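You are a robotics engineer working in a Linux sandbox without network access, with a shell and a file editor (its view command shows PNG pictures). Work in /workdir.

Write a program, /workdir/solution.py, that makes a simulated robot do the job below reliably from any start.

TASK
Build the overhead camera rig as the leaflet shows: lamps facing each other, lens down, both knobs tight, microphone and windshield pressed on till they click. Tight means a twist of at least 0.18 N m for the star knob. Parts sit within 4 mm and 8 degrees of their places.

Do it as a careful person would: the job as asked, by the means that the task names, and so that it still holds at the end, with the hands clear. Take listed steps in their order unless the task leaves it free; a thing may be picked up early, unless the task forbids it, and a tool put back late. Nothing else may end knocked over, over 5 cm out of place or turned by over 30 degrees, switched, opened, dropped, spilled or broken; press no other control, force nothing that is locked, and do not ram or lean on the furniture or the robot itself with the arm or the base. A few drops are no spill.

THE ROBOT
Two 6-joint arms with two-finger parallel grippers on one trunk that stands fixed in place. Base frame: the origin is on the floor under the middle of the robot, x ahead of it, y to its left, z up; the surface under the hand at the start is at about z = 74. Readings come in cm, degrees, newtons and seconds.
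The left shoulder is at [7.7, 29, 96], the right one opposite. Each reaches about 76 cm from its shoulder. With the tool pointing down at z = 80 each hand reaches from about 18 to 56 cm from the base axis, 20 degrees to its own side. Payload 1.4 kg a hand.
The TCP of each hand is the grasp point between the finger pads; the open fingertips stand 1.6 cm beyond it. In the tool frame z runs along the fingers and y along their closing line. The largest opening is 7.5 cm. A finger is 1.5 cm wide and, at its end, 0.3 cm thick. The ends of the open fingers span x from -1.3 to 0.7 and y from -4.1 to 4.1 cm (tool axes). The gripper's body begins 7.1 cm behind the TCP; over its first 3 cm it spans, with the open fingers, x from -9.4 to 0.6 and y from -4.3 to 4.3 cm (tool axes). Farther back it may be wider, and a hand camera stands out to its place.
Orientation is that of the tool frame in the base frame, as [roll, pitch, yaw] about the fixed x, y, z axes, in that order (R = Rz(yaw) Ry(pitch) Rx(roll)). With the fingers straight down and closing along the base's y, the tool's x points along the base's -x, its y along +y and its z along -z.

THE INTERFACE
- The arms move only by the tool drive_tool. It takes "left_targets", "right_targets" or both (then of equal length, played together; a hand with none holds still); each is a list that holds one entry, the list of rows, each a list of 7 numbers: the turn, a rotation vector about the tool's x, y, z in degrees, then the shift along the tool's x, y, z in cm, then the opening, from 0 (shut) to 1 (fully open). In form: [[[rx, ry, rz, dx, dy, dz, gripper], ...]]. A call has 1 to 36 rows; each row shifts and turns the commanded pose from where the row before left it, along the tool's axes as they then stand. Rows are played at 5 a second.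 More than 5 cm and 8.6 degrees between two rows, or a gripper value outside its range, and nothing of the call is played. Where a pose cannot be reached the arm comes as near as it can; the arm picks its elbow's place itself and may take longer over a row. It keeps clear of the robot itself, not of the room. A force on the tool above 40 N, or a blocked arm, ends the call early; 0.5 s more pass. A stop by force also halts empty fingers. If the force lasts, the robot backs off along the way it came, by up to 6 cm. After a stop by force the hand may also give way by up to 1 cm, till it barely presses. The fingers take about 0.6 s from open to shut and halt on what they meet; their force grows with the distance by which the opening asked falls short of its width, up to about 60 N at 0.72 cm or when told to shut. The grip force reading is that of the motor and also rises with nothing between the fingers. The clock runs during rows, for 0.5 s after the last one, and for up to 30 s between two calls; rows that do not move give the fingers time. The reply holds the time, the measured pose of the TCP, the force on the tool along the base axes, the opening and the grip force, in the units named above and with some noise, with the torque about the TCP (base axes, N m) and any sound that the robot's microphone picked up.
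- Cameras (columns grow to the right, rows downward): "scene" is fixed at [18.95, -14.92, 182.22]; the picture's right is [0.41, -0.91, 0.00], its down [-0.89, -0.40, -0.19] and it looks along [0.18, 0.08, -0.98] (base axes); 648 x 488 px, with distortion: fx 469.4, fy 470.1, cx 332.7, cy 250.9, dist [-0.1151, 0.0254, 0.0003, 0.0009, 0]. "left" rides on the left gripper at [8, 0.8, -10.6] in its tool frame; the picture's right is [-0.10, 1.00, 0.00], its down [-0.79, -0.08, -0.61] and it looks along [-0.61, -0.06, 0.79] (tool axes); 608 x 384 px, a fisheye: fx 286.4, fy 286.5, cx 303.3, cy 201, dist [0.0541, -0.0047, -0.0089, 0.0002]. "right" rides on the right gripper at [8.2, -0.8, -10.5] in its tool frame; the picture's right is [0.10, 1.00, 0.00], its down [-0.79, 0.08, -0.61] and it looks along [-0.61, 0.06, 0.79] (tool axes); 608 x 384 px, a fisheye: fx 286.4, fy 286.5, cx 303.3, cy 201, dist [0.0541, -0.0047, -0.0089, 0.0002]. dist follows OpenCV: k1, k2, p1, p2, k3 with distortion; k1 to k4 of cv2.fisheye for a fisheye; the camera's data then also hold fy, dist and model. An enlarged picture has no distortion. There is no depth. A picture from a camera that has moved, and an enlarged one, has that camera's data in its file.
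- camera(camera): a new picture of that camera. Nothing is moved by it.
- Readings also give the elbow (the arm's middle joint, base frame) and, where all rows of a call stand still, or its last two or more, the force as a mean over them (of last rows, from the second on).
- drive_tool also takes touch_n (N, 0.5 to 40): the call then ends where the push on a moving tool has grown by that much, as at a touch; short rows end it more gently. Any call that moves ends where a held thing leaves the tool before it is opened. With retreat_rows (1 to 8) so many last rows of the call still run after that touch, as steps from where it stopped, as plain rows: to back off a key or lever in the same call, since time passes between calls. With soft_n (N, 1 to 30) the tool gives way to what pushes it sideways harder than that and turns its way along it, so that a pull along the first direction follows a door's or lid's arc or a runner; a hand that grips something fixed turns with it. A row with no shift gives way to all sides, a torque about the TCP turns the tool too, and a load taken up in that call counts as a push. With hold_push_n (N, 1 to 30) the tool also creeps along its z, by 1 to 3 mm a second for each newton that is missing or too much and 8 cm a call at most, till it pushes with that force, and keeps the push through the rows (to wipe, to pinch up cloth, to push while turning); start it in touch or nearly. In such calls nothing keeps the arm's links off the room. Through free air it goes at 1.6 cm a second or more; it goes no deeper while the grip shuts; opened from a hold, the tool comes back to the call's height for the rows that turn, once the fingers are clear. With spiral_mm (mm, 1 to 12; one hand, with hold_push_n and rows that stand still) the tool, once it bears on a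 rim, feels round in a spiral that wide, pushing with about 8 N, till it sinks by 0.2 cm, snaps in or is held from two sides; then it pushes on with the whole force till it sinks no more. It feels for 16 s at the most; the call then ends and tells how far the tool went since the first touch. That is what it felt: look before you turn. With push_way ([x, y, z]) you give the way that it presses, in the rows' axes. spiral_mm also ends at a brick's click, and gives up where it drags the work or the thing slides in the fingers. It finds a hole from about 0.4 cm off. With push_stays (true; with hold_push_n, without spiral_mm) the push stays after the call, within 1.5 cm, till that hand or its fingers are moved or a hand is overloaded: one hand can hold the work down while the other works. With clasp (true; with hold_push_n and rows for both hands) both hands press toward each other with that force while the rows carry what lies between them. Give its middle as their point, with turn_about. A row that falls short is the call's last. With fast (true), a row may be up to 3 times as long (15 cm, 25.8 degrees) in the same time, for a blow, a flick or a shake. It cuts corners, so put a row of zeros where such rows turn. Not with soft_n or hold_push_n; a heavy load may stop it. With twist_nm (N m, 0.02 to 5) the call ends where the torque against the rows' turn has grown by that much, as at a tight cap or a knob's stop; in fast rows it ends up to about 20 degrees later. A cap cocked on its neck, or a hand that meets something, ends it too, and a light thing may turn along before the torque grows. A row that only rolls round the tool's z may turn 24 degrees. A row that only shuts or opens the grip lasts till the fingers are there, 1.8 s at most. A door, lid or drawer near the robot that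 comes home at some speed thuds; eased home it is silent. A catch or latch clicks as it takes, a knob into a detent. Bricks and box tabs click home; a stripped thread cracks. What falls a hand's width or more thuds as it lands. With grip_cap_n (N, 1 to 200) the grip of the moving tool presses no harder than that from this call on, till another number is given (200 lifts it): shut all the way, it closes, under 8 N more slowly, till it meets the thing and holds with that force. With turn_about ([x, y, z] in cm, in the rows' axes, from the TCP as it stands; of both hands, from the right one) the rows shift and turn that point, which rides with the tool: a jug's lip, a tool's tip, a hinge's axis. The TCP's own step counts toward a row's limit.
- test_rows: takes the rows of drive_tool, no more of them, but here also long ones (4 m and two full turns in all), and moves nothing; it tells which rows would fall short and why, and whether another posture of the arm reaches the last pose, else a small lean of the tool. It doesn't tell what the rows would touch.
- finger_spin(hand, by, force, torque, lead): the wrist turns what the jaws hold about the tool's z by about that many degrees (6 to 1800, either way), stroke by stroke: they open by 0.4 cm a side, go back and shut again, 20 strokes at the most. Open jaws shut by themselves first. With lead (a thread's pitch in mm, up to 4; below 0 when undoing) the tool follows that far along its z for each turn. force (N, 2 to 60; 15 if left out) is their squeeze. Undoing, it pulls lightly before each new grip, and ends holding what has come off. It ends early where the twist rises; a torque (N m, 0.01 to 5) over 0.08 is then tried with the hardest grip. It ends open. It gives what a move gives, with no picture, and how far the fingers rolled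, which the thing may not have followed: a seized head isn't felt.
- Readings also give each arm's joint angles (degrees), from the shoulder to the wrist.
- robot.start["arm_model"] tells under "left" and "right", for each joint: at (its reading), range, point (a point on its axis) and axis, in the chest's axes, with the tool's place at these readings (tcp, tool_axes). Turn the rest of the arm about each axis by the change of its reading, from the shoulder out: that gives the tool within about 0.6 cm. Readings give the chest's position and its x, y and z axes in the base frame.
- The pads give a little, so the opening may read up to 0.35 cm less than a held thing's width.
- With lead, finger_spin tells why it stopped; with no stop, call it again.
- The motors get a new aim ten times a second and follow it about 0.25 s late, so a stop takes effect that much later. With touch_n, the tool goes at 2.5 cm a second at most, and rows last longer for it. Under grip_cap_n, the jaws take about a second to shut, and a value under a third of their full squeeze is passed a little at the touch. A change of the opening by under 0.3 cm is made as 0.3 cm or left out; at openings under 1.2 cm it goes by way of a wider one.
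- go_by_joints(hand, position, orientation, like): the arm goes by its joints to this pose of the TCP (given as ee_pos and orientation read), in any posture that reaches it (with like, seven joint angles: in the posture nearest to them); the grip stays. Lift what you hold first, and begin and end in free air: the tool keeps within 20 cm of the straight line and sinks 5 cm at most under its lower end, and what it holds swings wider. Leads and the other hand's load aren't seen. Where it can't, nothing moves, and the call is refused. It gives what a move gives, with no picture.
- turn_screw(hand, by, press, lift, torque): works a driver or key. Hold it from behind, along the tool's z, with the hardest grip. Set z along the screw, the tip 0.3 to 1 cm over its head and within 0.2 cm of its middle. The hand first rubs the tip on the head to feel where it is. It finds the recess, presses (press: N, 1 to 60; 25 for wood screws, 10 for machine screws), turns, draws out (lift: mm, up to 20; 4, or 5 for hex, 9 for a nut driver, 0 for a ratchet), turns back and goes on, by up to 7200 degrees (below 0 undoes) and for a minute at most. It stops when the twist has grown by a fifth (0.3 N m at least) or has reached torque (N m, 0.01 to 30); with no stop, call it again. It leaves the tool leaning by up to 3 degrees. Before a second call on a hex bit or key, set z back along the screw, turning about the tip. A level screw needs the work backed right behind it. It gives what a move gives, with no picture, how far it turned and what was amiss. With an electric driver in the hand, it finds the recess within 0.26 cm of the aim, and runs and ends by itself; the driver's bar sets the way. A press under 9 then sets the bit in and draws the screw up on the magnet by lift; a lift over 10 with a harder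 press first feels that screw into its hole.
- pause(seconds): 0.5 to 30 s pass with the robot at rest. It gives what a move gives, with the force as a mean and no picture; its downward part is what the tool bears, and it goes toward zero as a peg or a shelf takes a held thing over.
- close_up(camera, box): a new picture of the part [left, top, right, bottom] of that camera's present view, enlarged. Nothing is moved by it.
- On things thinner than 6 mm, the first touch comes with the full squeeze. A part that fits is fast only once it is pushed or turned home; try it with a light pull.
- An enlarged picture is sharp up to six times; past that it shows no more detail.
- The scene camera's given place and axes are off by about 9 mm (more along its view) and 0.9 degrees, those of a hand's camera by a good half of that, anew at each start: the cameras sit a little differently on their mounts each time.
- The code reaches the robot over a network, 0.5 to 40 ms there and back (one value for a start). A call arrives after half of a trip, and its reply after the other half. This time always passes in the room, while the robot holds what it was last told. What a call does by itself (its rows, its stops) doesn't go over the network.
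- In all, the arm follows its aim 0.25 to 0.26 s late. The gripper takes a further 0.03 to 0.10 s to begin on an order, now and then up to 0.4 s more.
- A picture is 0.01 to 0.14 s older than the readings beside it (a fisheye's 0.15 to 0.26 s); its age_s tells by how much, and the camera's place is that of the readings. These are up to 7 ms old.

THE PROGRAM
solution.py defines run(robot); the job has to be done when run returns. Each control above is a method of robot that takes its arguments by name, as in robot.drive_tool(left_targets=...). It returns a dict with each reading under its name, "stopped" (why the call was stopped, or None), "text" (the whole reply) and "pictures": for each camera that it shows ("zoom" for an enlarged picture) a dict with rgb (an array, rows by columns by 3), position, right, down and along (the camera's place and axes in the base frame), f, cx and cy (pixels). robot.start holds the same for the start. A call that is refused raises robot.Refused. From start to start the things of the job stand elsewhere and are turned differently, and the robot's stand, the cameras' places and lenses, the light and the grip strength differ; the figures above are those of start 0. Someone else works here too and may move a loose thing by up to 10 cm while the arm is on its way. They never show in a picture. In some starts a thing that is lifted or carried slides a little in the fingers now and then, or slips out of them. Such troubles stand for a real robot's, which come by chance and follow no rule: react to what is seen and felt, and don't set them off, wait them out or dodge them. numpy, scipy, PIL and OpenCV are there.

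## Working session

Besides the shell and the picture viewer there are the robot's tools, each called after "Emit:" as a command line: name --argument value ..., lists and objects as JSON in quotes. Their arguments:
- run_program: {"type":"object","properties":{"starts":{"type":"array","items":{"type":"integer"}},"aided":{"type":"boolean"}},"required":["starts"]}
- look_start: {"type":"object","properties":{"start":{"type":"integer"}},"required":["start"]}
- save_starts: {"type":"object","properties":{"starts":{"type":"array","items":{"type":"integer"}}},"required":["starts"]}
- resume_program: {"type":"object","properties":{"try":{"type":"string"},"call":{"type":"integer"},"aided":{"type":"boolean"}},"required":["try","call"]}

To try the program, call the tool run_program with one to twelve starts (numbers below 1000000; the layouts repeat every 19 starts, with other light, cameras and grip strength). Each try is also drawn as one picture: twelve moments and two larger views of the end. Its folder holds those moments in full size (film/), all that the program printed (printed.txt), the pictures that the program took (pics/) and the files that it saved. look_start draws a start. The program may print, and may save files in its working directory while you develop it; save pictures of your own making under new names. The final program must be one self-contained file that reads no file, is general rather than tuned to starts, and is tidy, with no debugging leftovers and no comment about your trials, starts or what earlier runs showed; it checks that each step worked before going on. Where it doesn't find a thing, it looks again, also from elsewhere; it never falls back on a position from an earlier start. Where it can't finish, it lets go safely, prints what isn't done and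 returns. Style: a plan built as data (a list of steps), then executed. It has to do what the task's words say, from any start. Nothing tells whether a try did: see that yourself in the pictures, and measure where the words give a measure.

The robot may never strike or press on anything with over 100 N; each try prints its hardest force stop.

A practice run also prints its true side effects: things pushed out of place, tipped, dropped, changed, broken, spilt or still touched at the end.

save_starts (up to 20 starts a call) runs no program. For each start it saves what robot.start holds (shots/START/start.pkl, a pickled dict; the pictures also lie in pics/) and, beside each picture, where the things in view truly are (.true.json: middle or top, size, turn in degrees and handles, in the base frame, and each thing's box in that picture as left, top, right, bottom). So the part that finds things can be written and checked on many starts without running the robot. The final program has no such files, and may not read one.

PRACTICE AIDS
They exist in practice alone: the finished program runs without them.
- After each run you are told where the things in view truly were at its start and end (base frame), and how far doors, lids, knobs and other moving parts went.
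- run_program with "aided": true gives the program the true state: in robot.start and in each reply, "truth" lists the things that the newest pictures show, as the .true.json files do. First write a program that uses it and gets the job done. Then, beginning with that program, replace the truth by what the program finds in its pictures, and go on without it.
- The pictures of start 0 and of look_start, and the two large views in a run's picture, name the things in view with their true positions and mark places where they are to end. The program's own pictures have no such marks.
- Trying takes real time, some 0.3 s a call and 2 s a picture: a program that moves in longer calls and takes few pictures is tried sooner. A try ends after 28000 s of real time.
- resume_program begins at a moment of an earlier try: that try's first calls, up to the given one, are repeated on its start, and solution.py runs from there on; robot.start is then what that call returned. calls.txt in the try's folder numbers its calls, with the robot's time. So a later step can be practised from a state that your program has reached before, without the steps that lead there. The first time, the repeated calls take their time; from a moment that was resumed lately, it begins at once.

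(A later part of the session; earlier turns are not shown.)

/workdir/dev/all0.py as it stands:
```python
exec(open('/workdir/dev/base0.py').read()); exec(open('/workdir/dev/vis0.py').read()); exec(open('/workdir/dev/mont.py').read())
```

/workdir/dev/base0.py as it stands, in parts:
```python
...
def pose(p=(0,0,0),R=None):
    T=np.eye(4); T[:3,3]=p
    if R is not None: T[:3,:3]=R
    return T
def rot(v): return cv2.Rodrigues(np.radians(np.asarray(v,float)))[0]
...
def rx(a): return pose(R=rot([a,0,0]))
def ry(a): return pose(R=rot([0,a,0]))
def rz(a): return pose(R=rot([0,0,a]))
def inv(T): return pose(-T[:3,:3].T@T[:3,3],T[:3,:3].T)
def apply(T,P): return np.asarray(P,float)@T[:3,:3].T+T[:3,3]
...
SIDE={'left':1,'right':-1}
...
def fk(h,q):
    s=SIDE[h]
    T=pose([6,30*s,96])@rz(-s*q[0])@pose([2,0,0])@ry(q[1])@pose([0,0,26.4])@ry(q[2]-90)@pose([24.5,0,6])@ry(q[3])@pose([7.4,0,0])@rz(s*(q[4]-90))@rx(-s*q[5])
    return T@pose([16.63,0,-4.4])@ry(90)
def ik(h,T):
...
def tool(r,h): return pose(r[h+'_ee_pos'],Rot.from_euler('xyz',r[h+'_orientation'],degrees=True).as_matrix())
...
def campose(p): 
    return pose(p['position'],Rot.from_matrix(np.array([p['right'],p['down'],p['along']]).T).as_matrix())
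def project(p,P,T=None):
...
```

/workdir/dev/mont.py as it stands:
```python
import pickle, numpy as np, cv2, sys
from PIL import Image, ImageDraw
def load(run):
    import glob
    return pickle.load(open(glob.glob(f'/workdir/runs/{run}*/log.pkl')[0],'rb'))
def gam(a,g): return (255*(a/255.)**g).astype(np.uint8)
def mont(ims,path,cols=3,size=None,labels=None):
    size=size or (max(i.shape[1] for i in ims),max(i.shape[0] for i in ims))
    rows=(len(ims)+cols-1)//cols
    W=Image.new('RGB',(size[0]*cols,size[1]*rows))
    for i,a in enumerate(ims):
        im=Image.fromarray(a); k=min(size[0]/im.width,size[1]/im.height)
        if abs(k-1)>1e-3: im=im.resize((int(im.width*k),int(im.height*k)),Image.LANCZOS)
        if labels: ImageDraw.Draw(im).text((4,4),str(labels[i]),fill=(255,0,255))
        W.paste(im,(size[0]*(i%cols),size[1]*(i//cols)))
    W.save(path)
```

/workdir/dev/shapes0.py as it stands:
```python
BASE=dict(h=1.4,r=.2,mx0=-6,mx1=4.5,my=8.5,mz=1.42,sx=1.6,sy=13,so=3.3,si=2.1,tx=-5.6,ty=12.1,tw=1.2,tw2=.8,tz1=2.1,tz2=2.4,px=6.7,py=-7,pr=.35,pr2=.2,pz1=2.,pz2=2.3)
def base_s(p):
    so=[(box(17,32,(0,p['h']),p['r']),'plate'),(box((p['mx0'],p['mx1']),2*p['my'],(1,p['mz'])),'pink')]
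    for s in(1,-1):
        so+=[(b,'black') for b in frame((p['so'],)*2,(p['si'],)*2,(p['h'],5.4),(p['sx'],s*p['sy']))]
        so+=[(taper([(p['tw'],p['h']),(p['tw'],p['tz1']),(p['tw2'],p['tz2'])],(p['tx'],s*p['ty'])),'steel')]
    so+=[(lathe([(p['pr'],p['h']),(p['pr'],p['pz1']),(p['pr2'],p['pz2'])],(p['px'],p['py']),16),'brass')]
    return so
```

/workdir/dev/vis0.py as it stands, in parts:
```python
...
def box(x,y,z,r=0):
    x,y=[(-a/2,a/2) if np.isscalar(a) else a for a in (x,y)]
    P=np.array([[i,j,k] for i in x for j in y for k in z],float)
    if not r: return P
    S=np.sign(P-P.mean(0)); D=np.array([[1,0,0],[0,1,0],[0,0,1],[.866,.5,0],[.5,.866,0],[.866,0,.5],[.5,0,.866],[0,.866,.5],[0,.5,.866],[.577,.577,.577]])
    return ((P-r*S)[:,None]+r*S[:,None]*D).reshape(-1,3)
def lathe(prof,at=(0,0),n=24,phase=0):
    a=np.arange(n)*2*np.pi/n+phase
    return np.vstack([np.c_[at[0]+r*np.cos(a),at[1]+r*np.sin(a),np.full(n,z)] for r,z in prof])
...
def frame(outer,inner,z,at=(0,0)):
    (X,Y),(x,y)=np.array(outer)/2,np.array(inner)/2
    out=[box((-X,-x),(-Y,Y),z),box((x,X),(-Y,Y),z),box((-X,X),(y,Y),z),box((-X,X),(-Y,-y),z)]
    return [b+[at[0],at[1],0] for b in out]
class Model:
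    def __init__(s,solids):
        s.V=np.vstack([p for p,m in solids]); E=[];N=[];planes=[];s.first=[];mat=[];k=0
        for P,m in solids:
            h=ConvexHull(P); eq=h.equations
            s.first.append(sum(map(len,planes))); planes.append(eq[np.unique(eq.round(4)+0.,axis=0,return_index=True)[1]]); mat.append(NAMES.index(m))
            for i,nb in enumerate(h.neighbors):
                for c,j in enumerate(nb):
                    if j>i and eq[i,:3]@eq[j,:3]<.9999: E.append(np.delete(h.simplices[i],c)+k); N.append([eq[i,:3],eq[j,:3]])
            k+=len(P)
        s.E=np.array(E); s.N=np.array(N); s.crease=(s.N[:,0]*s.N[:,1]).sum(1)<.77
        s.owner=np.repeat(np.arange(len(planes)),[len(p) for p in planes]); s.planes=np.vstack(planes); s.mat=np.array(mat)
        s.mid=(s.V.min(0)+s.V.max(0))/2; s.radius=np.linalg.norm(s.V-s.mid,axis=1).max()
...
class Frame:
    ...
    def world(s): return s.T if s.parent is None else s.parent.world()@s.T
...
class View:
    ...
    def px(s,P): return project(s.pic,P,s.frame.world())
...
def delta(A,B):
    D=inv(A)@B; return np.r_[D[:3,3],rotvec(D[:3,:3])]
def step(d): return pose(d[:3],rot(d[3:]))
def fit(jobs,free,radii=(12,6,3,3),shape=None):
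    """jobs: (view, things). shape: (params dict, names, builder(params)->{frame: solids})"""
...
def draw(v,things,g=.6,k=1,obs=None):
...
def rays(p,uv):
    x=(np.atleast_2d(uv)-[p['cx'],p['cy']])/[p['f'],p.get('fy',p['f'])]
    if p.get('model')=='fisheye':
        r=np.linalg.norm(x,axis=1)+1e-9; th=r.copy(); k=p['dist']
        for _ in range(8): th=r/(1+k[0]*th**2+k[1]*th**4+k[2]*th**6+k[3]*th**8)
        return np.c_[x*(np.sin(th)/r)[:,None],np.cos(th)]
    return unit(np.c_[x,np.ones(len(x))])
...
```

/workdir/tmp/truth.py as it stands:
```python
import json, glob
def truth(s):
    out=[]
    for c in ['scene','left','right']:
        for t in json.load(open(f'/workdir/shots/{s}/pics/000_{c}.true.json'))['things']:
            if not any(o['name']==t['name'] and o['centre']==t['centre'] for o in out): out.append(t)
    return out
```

View /workdir/tmp/a.png

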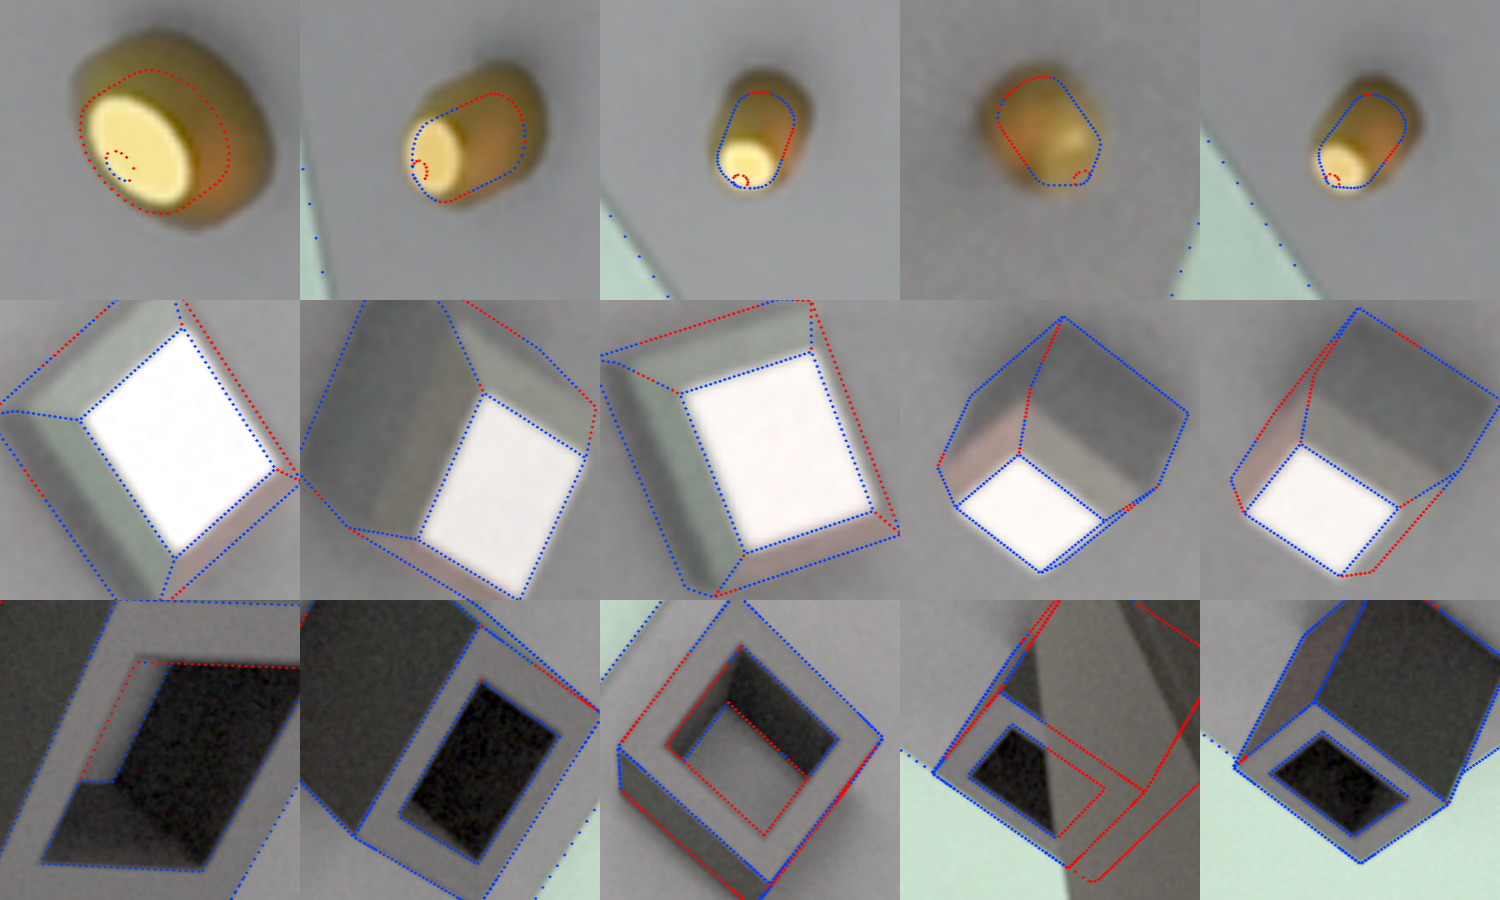

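```bash
cd /workdir && cat > tmp/fitarm.py <<'EOF'
exec(open('/workdir/dev/all0.py').read())
from scipy.optimize import least_squares
L=load('005'); C=pickle.load(open('tmp/c5.pkl','rb'))
def chain(h,q):
    s=SIDE[h]; out=[]
    T=pose([6,30*s,96]); out.append((T[:3,3],-s*T[:3,2])); T=T@rz(-s*q[0])@pose([2,0,0])
    out.append((T[:3,3],T[:3,1])); T=T@ry(q[1]); c1=apply(T,[0,0,13]); T=T@pose([0,0,26.4])
    out.append((T[:3,3],T[:3,1])); T=T@ry(q[2]-90); c2=apply(T,[12,0,5.4]); T=T@pose([24.5,0,6])
    out.append((T[:3,3],T[:3,1])); T=T@ry(q[3]); c3=apply(T,[5,0,5]); T=T@pose([7.4,0,0])
    out.append((T[:3,3],s*T[:3,2])); T=T@rz(s*(q[4]-90)); c4=apply(T,[2,0,0])
    out.append((T[:3,3],-s*T[:3,0])); T=T@rx(-s*q[5]); c5=apply(T,[8.5,0,-.3])
    ms=[1.47,.98,.47,.4,.75]; cs=[c1,c2,c3,c4,c5]
    tau=[sum(np.cross(c-p,[0,0,-9.81*m])@a for c,m in list(zip(cs,ms))[max(j-1,0):])/100 for j,(p,a) in enumerate(out)]
    return np.array(tau)
for h in SIDE:
    I=[i for i in C if L[i]['cam']==h]
    Q=np.array([ik(h,tool(L[i]['r'],h)) for i in I]); Qp=np.array([ik(h,tool(L[i-1]['r'],h)) for i in I]); Cs=[C[i] for i in I]
    M0=inv(tool(L[I[0]]['r'],h))@campose(L[I[0]]['pic'])
    TAU=np.array([chain(h,q) for q in Q]); DIR=np.sign(Q-Qp)
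    print(h,'tau',TAU.mean(0),TAU.std(0))
    def run(use):
        def res(x,pr=True):
            out=[]
            for q,t,dr,c in zip(Q,TAU,DIR,Cs):
                qq=q+x[:6]+use[0]*x[18:24]*t+use[1]*x[24:30]*np.tanh(t/.05)+use[2]*x[30:36]*dr+use[3]*x[36:42]*(q-Q.mean(0))/50+use[4]*(x[42:48]*np.sin(np.radians(q))+x[48:54]*np.cos(np.radians(q)))
                T=pose([6,30*SIDE[h],96])@step(x[12:18])@pose([-6,-30*SIDE[h],-96])@fk(h,qq)@M0@step(x[6:12])
                out.append(delta(T,c)*[1,1,1,.4,.4,.4])
            out=np.array(out)
            return np.r_[out.ravel(),x*.02] if pr else out/[1,1,1,.4,.4,.4]
        r=least_squares(res,np.zeros(54),loss='soft_l1',f_scale=.1); e=res(r.x,False)
        print(use,'med',np.median(np.abs(e),0)*1.48,'max',np.abs(e).max(0)); return r.x
    for use in [(0,0,0,0,0),(1,0,0,0,0),(1,1,0,0,0),(1,1,1,0,0),(1,1,1,1,0),(1,1,1,0,1)]:
        x=run(use)
        if sum(use)>=3 or sum(use)==1: print(x.reshape(-1,6)[[0,1,2]+[3+k for k in range(4) if use[k]]+([7,8] if use[4] else [])])
EOF
python3 tmp/fitarm.py
```

```text
left tau [ 0.    9.99  6.21  1.   -0.02 -0.  ] [0.   1.39 0.27 0.26 0.18 0.01]
(0, 0, 0, 0, 0) med [0.06 0.08 0.05 0.12 0.19 0.17] max [0.21 0.47 0.14 0.72 0.31 0.83]
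(1, 0, 0, 0, 0) med [0.07 0.07 0.04 0.09 0.16 0.11] max [0.26 0.42 0.15 0.69 0.31 0.6 ]
[[-0.15  0.33  1.11  0.33 -1.27 -0.73]
 [ 0.48 -0.26  0.33 -0.82 -0.6   0.32]
 [ 0.89 -0.07  0.13 -0.42 -1.09  0.15]
 [ 0.    0.07  0.    0.21  0.98  8.31]]
(1, 1, 0, 0, 0) med [0.07 0.07 0.03 0.09 0.15 0.1 ] max [0.27 0.41 0.14 0.65 0.36 0.52]
(1, 1, 1, 0, 0) med [0.06 0.05 0.02 0.08 0.12 0.1 ] max [0.25 0.49 0.11 0.6  0.33 0.62]
[[-0.15  0.34  0.63  0.14 -1.3  -0.72]
 [ 0.48 -0.26  0.34 -0.82 -0.6   0.31]
 [ 0.86 -0.05  0.15 -0.64 -1.31  0.15]
 [ 0.    0.07 -0.03  0.24  0.75  0.04]
 [ 0.    0.34  0.63  0.14  0.09  0.59]
 [-0.07 -0.03 -0.    0.   -0.02  0.01]]
(1, 1, 1, 1, 0) med [0.07 0.06 0.02 0.09 0.12 0.1 ] max [0.23 0.47 0.11 0.63 0.23 0.51]
[[-0.16 -0.32  1.3  -0.24 -1.27 -0.73]
 [ 0.48 -0.32  0.44 -0.84 -0.6   0.32]
 [ 0.84 -0.08  0.34 -0.41 -1.06  0.16]
 [ 0.    0.16 -0.19  0.79  0.04  0.07]
 [-0.   -0.32  1.3  -0.24  0.07  1.3 ]
 [-0.1  -0.03 -0.02 -0.03 -0.01 -0.  ]
 [ 0.47 -0.45  0.19  0.55 -0.24  0.1 ]]
(1, 1, 1, 0, 1) med [0.06 0.05 0.03 0.07 0.14 0.12] max [0.26 0.47 0.11 0.66 0.27 0.46]
[[-0.44 -0.68  1.74 -0.49 -2.16 -0.74]
 [ 0.48 -0.3   0.4  -0.83 -0.61  0.33]
 [ 0.85 -0.08  0.31 -0.33 -1.01  0.44]
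 [ 0.    0.23 -0.25  0.77  0.15  0.05]
 [-0.   -0.68  1.74 -0.49  0.08  0.87]
 [-0.09 -0.03 -0.01 -0.03 -0.01  0.01]
 [ 0.75 -0.98 -0.49  0.76  0.93  0.05]
 [-0.02  0.43 -0.22 -0.05  0.14  0.  ]]
right tau [ 0.    5.94  5.86  0.76 -0.08  0.  ] [0.   2.24 0.32 0.29 0.16 0.01]
(0, 0, 0, 0, 0) med [0.08 0.06 0.07 0.11 0.17 0.25] max [0.25 0.35 0.18 0.33 0.46 0.4 ]
(1, 0, 0, 0, 0) med [0.08 0.05 0.06 0.11 0.12 0.22] max [0.16 0.35 0.14 0.37 0.4  0.33]
[[ 0.03 -0.65  0.45  3.97  0.57  0.84]
 [ 0.04 -0.21 -1.09 -0.36 -0.69  0.52]
 [ 2.25  0.01 -0.16  0.08 -0.06  0.03]
 [-0.    0.07  0.08  0.26  0.71  5.86]]
(1, 1, 0, 0, 0) med [0.08 0.05 0.06 0.1  0.11 0.18] max [0.14 0.35 0.14 0.39 0.4  0.37]
(1, 1, 1, 0, 0) med [0.07 0.07 0.03 0.07 0.09 0.11] max [0.13 0.26 0.17 0.45 0.29 0.34]
[[ 0.04 -0.24  0.12  2.49  0.55  0.84]
 [ 0.03 -0.21 -1.1  -0.39 -0.71  0.51]
 [ 2.22 -0.02 -0.24  0.11 -0.24  0.04]
 [ 0.    0.08  0.08  0.17  0.6   0.03]
 [ 0.   -0.24  0.12  1.7   0.07  0.62]
 [-0.13 -0.07  0.02 -0.01 -0.02  0.  ]]
(1, 1, 1, 1, 0) med [0.05 0.06 0.06 0.08 0.07 0.1 ] max [0.13 0.19 0.13 0.46 0.3  0.53]
[[ 0.04 -0.95  0.34  2.65  0.66  0.81]
 [ 0.04 -0.22 -1.09 -0.37 -0.69  0.48]
 [ 2.2  -0.02 -0.27  0.11 -0.18  0.04]
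 [ 0.    0.31 -0.02 -0.02  1.77  0.05]
 [ 0.   -0.95  0.34  1.82  0.05  1.11]
 [-0.14 -0.09  0.01  0.01 -0.02  0.01]
 [ 0.12 -1.52  0.2  -0.15  0.64  0.07]]
(1, 1, 1, 0, 1) med [0.04 0.06 0.05 0.09 0.06 0.09] max [0.13 0.18 0.13 0.48 0.32 0.42]
[[ 0.16 -1.07  0.37  2.38  0.47  0.87]
 [ 0.05 -0.22 -1.09 -0.37 -0.72  0.53]
 [ 2.21 -0.01 -0.3   0.1  -0.18  0.16]
 [ 0.    0.35 -0.09 -0.05  1.75  0.03]
 [ 0.   -1.07  0.37  1.61  0.07  0.95]
 [-0.15 -0.1   0.01  0.02 -0.01  0.01]
 [ 0.05 -2.1   0.2   0.19  0.09  0.09]
 [-0.31 -0.02 -0.34  0.64 -0.81 -0.15]]
```

```bash
cd /workdir && cat >> dev/shapes0.py <<'EOF'
BASE.update(h=1.65,r=.2,mx0=-5.86,mx1=4.72,my=8.52,mz=1.66,sx=1.94,sy=13,so=3.16,si=2.08,tx=-5.5,ty=12,tw=1.2,tw2=.82,tz1=2.55,tz2=3.0,px=6.75,py=-7,pr=.35,pr2=.22,pz1=2.0,pz2=2.4)
FING=dict(z0=1.55,f0=.6,b0=-.8,i0=0,o0=.33,z1=-1.3,f1=.6,b1=-3.2,i1=.08,j1=.1,o1=.85,z2=-6.2,f2=.6,b2=-7,i2=.3,j2=.5,o2=2.5)
def finger_s(p,gap):
    sec=[np.array([[p['f0'],p['i0'],p['z0']],[p['f0'],p['o0'],p['z0']],[p['b0'],p['i0'],p['z0']],[p['b0'],p['o0'],p['z0']]])]
    for k in '12':
        sec.append(np.array([[p['f'+k],p['i'+k],p['z'+k]],[p['f'+k],p['o'+k],p['z'+k]],[p['b'+k],p['j'+k],p['z'+k]],[p['b'+k],p['o'+k],p['z'+k]]]))
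    return [((np.vstack(sec[k:k+2])+[0,gap/2,0])*[1,s,1],'finger') for s in(1,-1) for k in(0,1)]
EOF
cat > tmp/fitfing.py <<'EOF'
exec(open('/workdir/dev/all0.py').read()); exec(open('/workdir/dev/shapes0.py').read())
L=load('005'); P=dict(FING)
MO={'left':[.48,-.26,.34,-.82,-.6,.31],'right':[.03,-.21,-1.1,-.39,-.71,.51]}
jobs=[];free=[];gaps={}
for h,I in [('right',range(59,67)),('left',range(97,105))]:
    l=L[I[0]]; C=Frame(inv(tool(l['r'],h))@campose(l['pic'])@step(np.array(MO[h])),[.1,.1,.1,.3,.3,.3]); free.append(C)
    for i in I:
        g=L[i]['r'][h+'_finger_gap']; F=Frame(np.eye(4),model=Model(finger_s(P,g))); gaps[F]=g
        jobs.append((View(L[i]['pic'],C),[F]))
mont([draw(*jobs[i],g=.45) for i in (1,3,7,9,11,15)],'tmp/a.png',3,(456,456))
EOF
python3 tmp/fitfing.py
```

```text
(no output)
```

View /workdir/tmp/a.png

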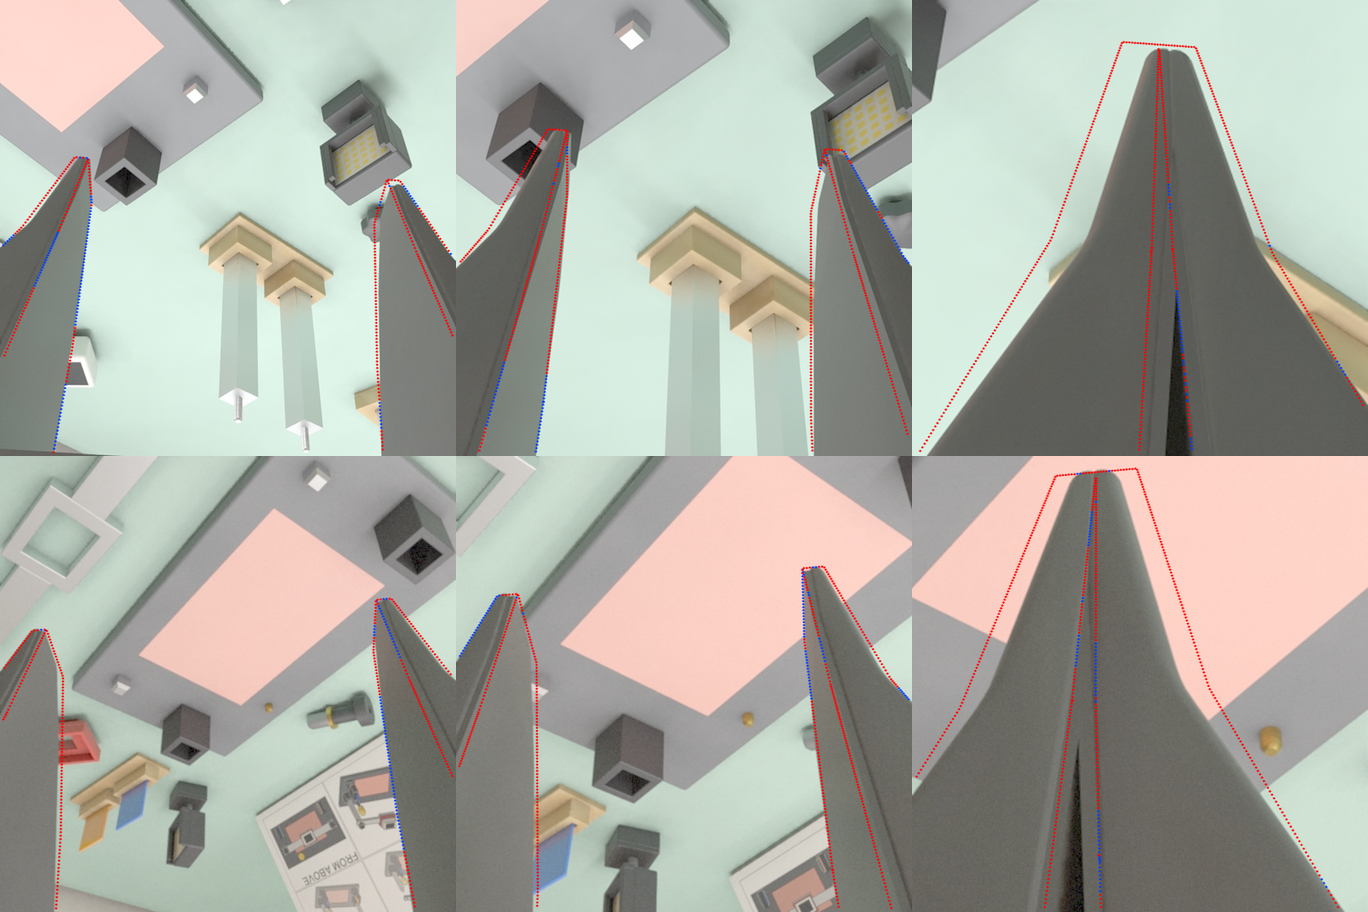

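```bash
cd /workdir && cat >> tmp/fitfing.py <<'EOF'
P.update(o0=.22,o1=.68,o2=2.3,i0=-.05,i1=0.05,j1=.1,i2=.25,j2=.5)
for F,g in gaps.items(): F.model=Model(finger_s(P,g))
names=['z0','b0','i0','o0','z1','f1','b1','i1','j1','o1','f2','i2','j2','o2']
obs,sd=fit(jobs,free,(20,14,10,8,6,4,3,3),shape=(P,names,lambda p:{F:finger_s(p,g) for F,g in gaps.items()}))
print({n:round(float(P[n]),2) for n in P}); print([delta(C.T0,C.T) for C in free]); print([C.T for C in free])
print(np.percentile(np.abs(np.concatenate([S['r'][S['w']>.3] for v,f,S in obs])),[50,75,90]))
mont([draw(*jobs[i],g=.45) for i in (0,3,7,8,11,15)],'tmp/a.png',3,(456,456))
EOF
python3 tmp/fitfing.py
```

```text
{'z0': 1.47, 'f0': 0.6, 'b0': -0.71, 'i0': -0.0, 'o0': 0.18, 'z1': -1.61, 'f1': 0.87, 'b1': -3.19, 'i1': -0.03, 'j1': 0.07, 'o1': 0.66, 'z2': -6.2, 'f2': 0.95, 'b2': -7.0, 'i2': 0.28, 'j2': 0.33, 'o2': 2.53}
[array([-0.1 , -0.01,  0.1 ,  0.09,  0.17, -0.86]), array([-0.15,  0.03,  0.11, -0.05,  0.65, -0.17])]
[array([[  0.1 ,  -0.78,  -0.61,   8.74],
       [  1.  ,   0.08,   0.05,  -0.98],
       [  0.01,  -0.62,   0.79, -11.25],
       [  0.  ,   0.  ,   0.  ,   1.  ]]), array([[ -0.1 ,  -0.78,  -0.62,   7.8 ],
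       [  1.  ,  -0.08,  -0.06,   1.12],
       [ -0.  ,  -0.62,   0.78, -10.09],
       [  0.  ,   0.  ,   0.  ,   1.  ]])]
[0.62 1.17 1.83]
```

View /workdir/tmp/a.png

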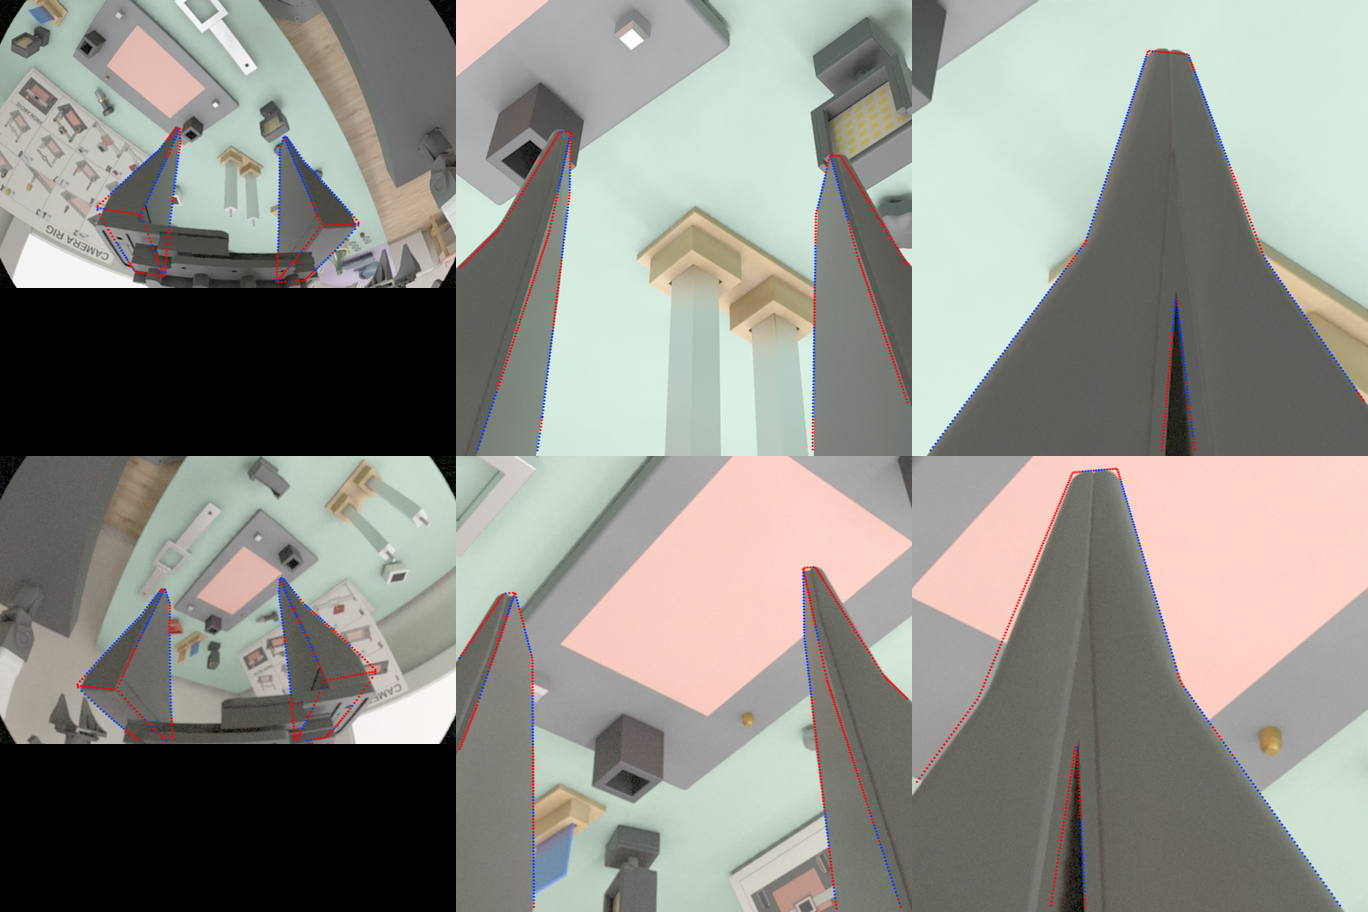

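```bash
cd /workdir && python3 - <<'EOF'
import sys; sys.path.insert(0,'/workdir/dev')
from mont import *
L=load('004'); M=load('005')
ims=[L[20]['pic']['rgb'][150:510,120:480],L[22]['pic']['rgb'][150:510,110:470],L[46]['pic']['rgb'][170:470,190:490],L[5]['pic']['rgb'][60:380,180:500],L[2]['pic']['rgb'][60:400,170:510],M[15]['pic']['rgb'][:,80:568]]
mont([gam(i,.45) for i in ims],'tmp/a.png',3,(520,520))
EOF
```

```text
(no output)
```

View /workdir/tmp/a.png

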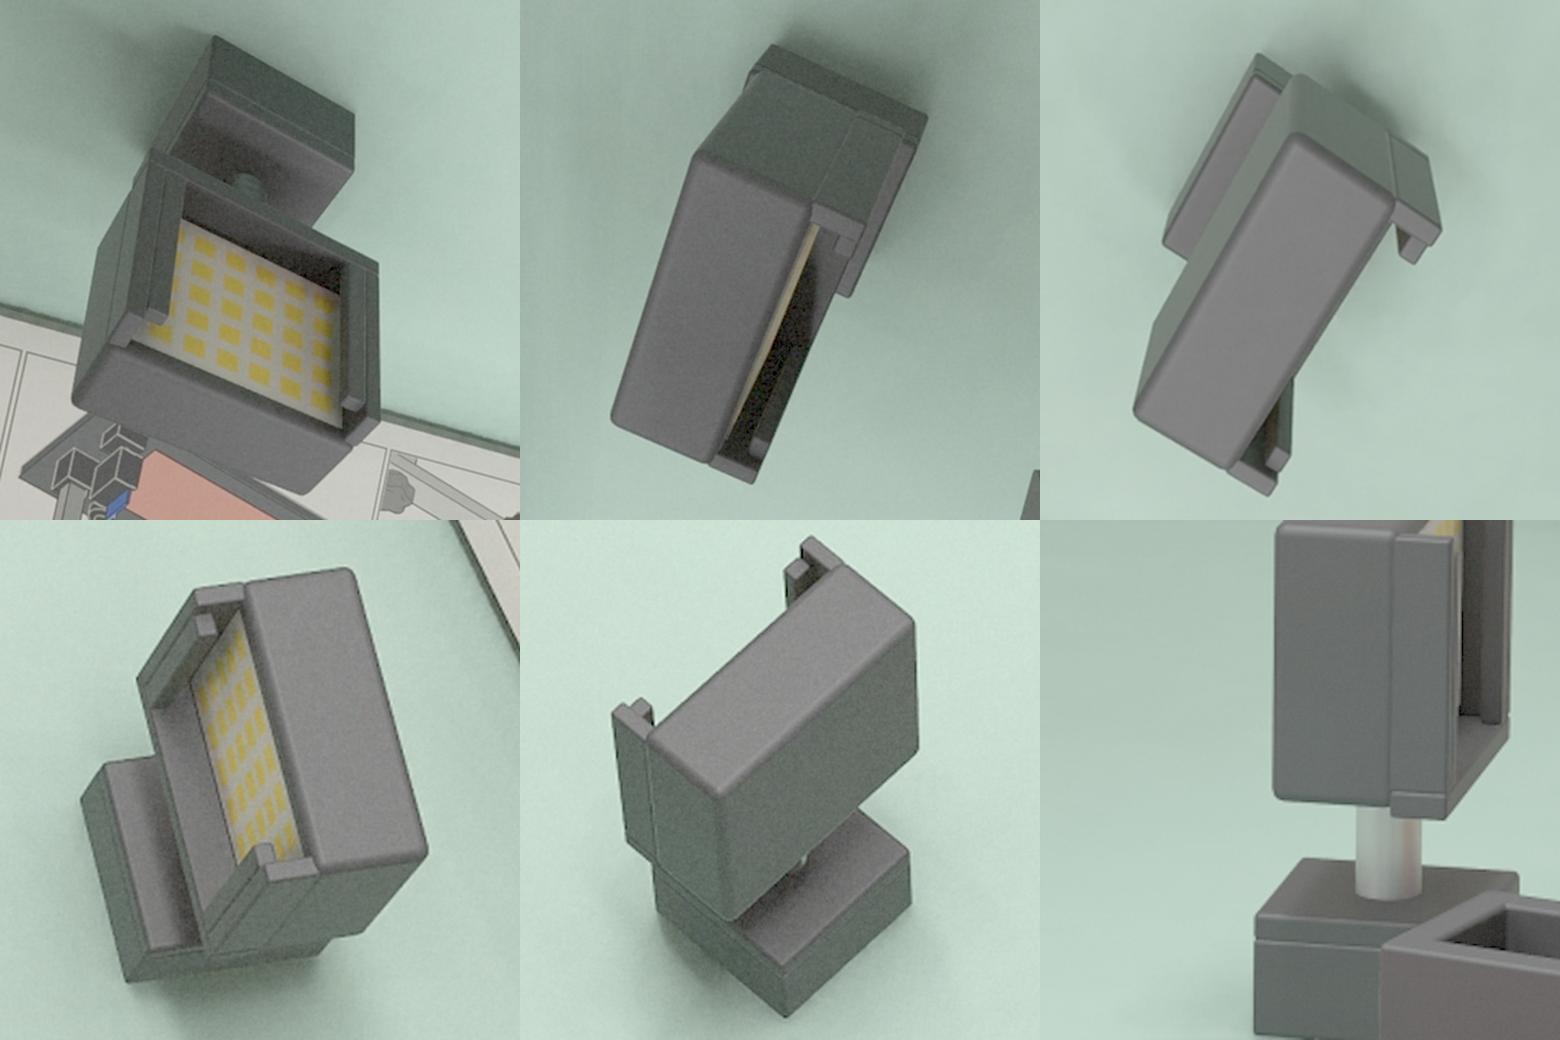

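```bash
cd /workdir && cat >> dev/shapes0.py <<'EOF'
FING.update(z0=1.5,f0=.6,b0=-.7,i0=0,o0=.19,z1=-1.6,f1=.87,b1=-3.2,i1=0,j1=.07,o1=.66,z2=-6.2,f2=.95,b2=-7,i2=.28,j2=.33,o2=2.53)
def mirror(P): return [P,P*[-1,1,1]]
PAR={};SHAPE={}
PAR['video lamp']=dict(fx=3.4,fy=3.4,fz=1.9,sr=.45,hw=5,y0=-1.2,y1=.6,hz=3.6,top=8,wx=2.22,wy=1.45,wz0=3.45,wz1=7.9,lx=1.92,ly=1.2,lz=7.8,fl=3.8,ex=2.1,e0=4,e1=7.6)
SHAPE['video lamp']=lambda p:[(box(p['fx'],p['fy'],(0,p['fz']),.06),'black'),(lathe([(p['sr'],p['fz']),(p['sr'],p['hz'])],n=12),'steel'),(box(p['hw'],(p['y0'],p['y1']),(p['hz'],p['top']),.15),'black'),
  (box(2*p['ex'],(p['y1']-.1,p['y1']+.02),(p['e0'],p['e1'])),'led'),(box(p['hw'],(p['y1'],p['wy']),(p['wz0'],p['fl'])),'black')]+[(b,'black') for b in mirror(box((p['wx'],p['hw']/2),(p['y1'],p['wy']),(p['fl'],p['wz1'])))+mirror(box((p['lx'],p['wx']),(p['ly'],p['wy']),(p['fl'],p['lz'])))]
PAR['microphone']=dict(fr=1.4,fz=1.05,cr=1.4,cz=1.3,sr=.65,r0=3.4,r1=3.8,rr=1.,hr=.7,hz=5.6,tr=.4)
SHAPE['microphone']=lambda p:[(lathe([(p['fr'],0),(p['fr'],p['fz'])]),'black'),(lathe([(p['sr'],p['fz']),(p['sr'],p['r0'])]),'black'),(lathe([(p['rr'],p['r0']),(p['rr'],p['r1'])]),'brass'),(lathe([(p['hr'],p['r1']),(p['hr'],p['hz']),(p['tr'],6)]),'grey')]
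PAR['windshield']=dict(r0=1.35,z1=.25,r=1.5,z2=2.7,r3=1.2,z3=3.4,r4=.6,z4=3.75,hr=.7)
SHAPE['windshield']=lambda p:[(lathe([(p['r0'],0),(p['r'],p['z1']),(p['r'],p['z2']),(p['r3'],p['z3']),(p['r4'],p['z4']),(.1,3.8)]),'yellow'),(lathe([(p['hr'],-.01),(p['hr'],.1)]),'hole')]
PAR['star knob']=dict(hr=.9,z0=.7,z1=1.8,lr=.5,lc=1.1,cr=1.28)
SHAPE['star knob']=lambda p:[(lathe([(p['hr'],0),(p['hr'],p['z0'])],n=16),'black'),(lathe([(p['cr'],p['z0']),(p['cr'],p['z1'])],n=18),'black')]+[(lathe([(p['lr'],p['z0']),(p['lr'],p['z1'])],(p['lc']*np.cos(a),p['lc']*np.sin(a)),12),'black') for a in np.arange(6)*np.pi/3]
PAR['little camera']=dict(x=5.8,y=4,z0=1,r=.45,sx=4.4,sy=2.8,lr=1.15,lx=0,top=3.78)
SHAPE['little camera']=lambda p:[(box(p['x'],p['y'],(p['z0'],p['top']),p['r']),'white'),(box(p['sx'],p['sy'],(3.6,p['top']+.02)),'screen'),(lathe([(p['lr'],0),(p['lr'],p['z0'])],(p['lx'],0)),'black')]
PAR['camera cradle']=dict(x=6.7,y=4.9,ix=6.05,iy=4.25,z0=.8,z1=1.1,wx=2.9,wy=2.9,wc=0,bx=4,by=3.4)
SHAPE['camera cradle']=lambda p:[(b,'red') for b in frame((p['x'],p['y']),(p['ix'],p['iy']),(p['z1'],2.4))+frame((p['x'],p['y']),(p['wx'],p['wy']),(p['z0'],p['z1']))+frame((p['bx'],p['by']),(p['wx'],p['wy']),(0,p['z0']))]
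PAR['cross bar']=dict(w=2.4,z0=0,z1=.8,fx=6.4,fy=5.6,fz=1.,wx=4.4,wy=3.6,hx=13,hr=.4,l=14.6)
SHAPE['cross bar']=lambda p:[(b,'steel') for b in frame((p['fx'],p['fy']),(p['wx'],p['wy']),(0,p['fz']))+mirror(box((p['fx']/2,p['l']),p['w'],(p['z0'],p['z1'])))]+[(b,'hole') for b in mirror(lathe([(p['hr'],p['z1']-.1),(p['hr'],p['z1']+.005)],(p['hx'],0),16))]
PAR['square post']=dict(w=2,h=15,r=.3,z=16.6,r2=.18)
SHAPE['square post']=lambda p:[(box(p['w'],p['w'],(0,p['h'])),'steel'),(lathe([(p['r'],p['h']),(p['r'],p['z']),(p['r2'],16.8)],n=12),'steel')]
PAR['post block']=dict(z=.6,c=3.3,o=4,i=2.3)
SHAPE['post block']=lambda p:[(box(11.6,5.6,(0,p['z'])),'wood')]+[(b,'wood') for s in(1,-1) for b in frame((p['o'],)*2,(p['i'],)*2,(p['z'],2.8),(s*p['c'],0))]
PAR['filter block']=dict(z=.6,c=3.3,ox=5.8,oy=2,ix=4.5,iy=.55)
SHAPE['filter block']=lambda p:[(box(12.4,4.4,(0,p['z'])),'wood')]+[(b,'wood') for s in(1,-1) for b in frame((p['ox'],p['oy']),(p['ix'],p['iy']),(p['z'],2.2),(s*p['c'],0))]
def tpose(t):
    n=t['name']; c=np.array(t['centre'],float)
    if t['tilt']>45: return None
    return pose([c[0],c[1],t['foot_top_z'][0]])@rz(t['yaw'])
def silhouette(v,f,k=1):
    m=np.zeros(np.array(v.F.shape[:2])//k,np.uint8); uv=v.px(apply(f.world(),f.model.V))/k
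    lab=f.model.part
    for i in range(lab.max()+1): cv2.fillConvexPoly(m,cv2.convexHull(uv[lab==i].astype(np.int32)),1)
    return m
def shift_to(v,f,R=120):
    F=v.F; ch=F[...,1:]/(F[...,:1]+10); fg=(ch[...,0]>-.17).astype(np.float32)
    k=4; fg=cv2.resize(fg,(F.shape[1]//k,F.shape[0]//k),interpolation=cv2.INTER_AREA)
    s=silhouette(v,f,k); t=2*s.astype(np.float32)-cv2.dilate(s,np.ones((9,9)))
    sc=cv2.matchTemplate(cv2.copyMakeBorder(fg,*[R//k]*4,cv2.BORDER_CONSTANT),t,cv2.TM_CCORR); j=np.unravel_index(sc.argmax(),sc.shape); sh=(np.array(j[::-1])-R//k)*k
    c=v.px(apply(f.world(),f.model.mid))[0]; a,b=rays(v.pic,[c+sh,c]); v.frame.T=v.frame.T@pose(R=rot(np.degrees(np.cross(a,b))))
    return sc.max()/s.sum()
EOF
sed -i 's/s.V=np.vstack(\[p for p,m in solids\]); E=/s.V=np.vstack([p for p,m in solids]); s.part=np.repeat(np.arange(len(solids)),[len(p) for p,m in solids]); E=/' dev/vis0.py
cat > tmp/fitpart.py <<'EOF'
exec(open('/workdir/dev/all0.py').read()); exec(open('/workdir/dev/shapes0.py').read())
import sys; sys.path.insert(0,'/workdir/tmp')
from truth import truth
LL={7:load('004'),8:load('005')}
name=sys.argv[1]; fixed=sys.argv[2].split(',') if len(sys.argv)>2 else []
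P=dict(PAR[name]); M=Model(SHAPE[name](P)); jobs=[];free=[];parts=[]
for s,L in LL.items():
    for i,l in enumerate(L):
        if l['tag']!=name or 'model' in l['pic']: continue
        pic=l['pic']; ts=[t for t in truth(s) if t['name']==name]
        t=min(ts,key=lambda t:np.linalg.norm(project(pic,t['centre'])-[304,270]))
        if t['tilt']>45: cand=[pose(t['centre'])@rz(a)@ry(t['tilt'])@pose([0,0,-t['size'][2]/2]) for a in range(0,360,10)]
        else: cand=[tpose(t),tpose(t)@rz(180)]
        best=None
        for T in cand:
            f=Frame(T,[.3,.3,.3,3,3,3],model=M); v=View(pic,Frame(campose(pic)))
            sc=shift_to(v,f,160)
            if best is None or sc>best[0]+(.0 if name in('video lamp','microphone','windshield') else 1): best=(sc,f,v,T)
        sc,f,v,T=best
        if sc<.6 and name not in('cross bar','square post'): print('skip',s,i,sc); continue
        f.sigma=np.array([1,1,1,4,4,4.]); obs,_=fit([(v,[f])],[f],(20,14,10))
        print(s,i,'%.2f'%sc,'%.0f'%(np.degrees(np.arctan2(T[1,0],T[0,0]))-t['yaw']),end=' | ')
        jobs.append((v,[f])); free.append(f)
obs,sd=fit(jobs,free,(14,12,10,8,8,6,6,4,4,3,3),shape=(P,[n for n in P if n not in fixed],lambda p:{f:SHAPE[name](p) for f in free}))
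print();print(name,{n:round(float(P[n]),2) for n in P}); print(np.percentile(np.abs(np.concatenate([S['r'][S['w']>.3] for v,f,S in obs])),[50,75,90]))
ims=[]
for v,(f,) in jobs:
    uv=v.px(apply(f.world(),f.model.V)); a=np.maximum(uv.min(0)-15,0).astype(int); b=(uv.max(0)+15).astype(int); ims.append(draw(v,[f],g=.5)[a[1]:b[1],a[0]:b[0]])
pickle.dump(ims,open('tmp/ims_%s.pkl'%name.split()[-1],'wb'))
EOF
python3 tmp/fitpart.py 'video lamp' hw,top; python3 tmp/fitpart.py microphone fr; python3 tmp/fitpart.py windshield r; python3 tmp/fitpart.py 'star knob' lc; python3 - <<'EOF'
import sys; sys.path.insert(0,'/workdir/dev')
from mont import *
ims=sum([pickle.load(open(f'/workdir/tmp/ims_{n}.pkl','rb'))[:k] for n,k in [('lamp',10),('microphone',5),('windshield',5)]],[])+pickle.load(open(f'/workdir/tmp/ims_knob.pkl','rb'))[-4:]
mont(ims,'/workdir/tmp/a.png',6,(300,300))
EOF
```

```text
skip 7 2 0.4918322506687046
7 5 0.75 0 | 7 20 0.73 180 | 7 22 0.65 180 | 7 23 0.79 180 | 7 44 0.82 180 | 7 46 0.65 180 | 7 47 0.79 180 | skip 8 11 0.45040201491814397
8 15 0.79 180 | 
video lamp {'fx': 3.41, 'fy': 3.39, 'fz': 1.88, 'sr': 0.5, 'hw': 5.0, 'y0': -1.29, 'y1': 0.6, 'hz': 3.82, 'top': 8.0, 'wx': 2.19, 'wy': 1.35, 'wz0': 3.72, 'wz1': 7.9, 'lx': 1.78, 'ly': 1.03, 'lz': 7.62, 'fl': 3.73, 'ex': 2.29, 'e0': 4.29, 'e1': 7.69}
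[0.22 0.66 1.43]
7 12 0.84 177 | 7 32 0.79 177 | 7 34 0.83 177 | 7 35 0.81 177 | 8 22 0.73 -47 | 
microphone {'fr': 1.4, 'fz': 1.0, 'cr': 1.4, 'cz': 1.3, 'sr': 0.69, 'r0': 3.39, 'r1': 3.8, 'rr': 1.03, 'hr': 0.68, 'hz': 5.71, 'tr': 0.48}
[0.14 0.32 0.86]
7 13 0.94 5 | 7 36 0.95 5 | 7 38 0.93 5 | 7 39 0.94 -5 | 8 23 0.94 8 | 
windshield {'r0': 1.32, 'z1': 0.3, 'r': 1.5, 'z2': 2.63, 'r3': 1.22, 'z3': 3.34, 'r4': 0.61, 'z4': 3.75, 'hr': 0.76}
[0.1  0.2  0.38]
7 10 0.72 -0 | 7 11 0.74 0 | 7 56 0.74 -0 | 7 58 0.74 -0 | 7 59 0.74 -0 | 7 60 0.73 0 | 7 61 0.73 0 | skip 8 20 0.5523843403385873
skip 8 21 0.47394692292372037

star knob {'hr': 0.9, 'z0': 0.61, 'z1': 1.88, 'lr': 0.49, 'lc': 1.1, 'cr': 1.36}
[0.71 1.48 2.15]
```

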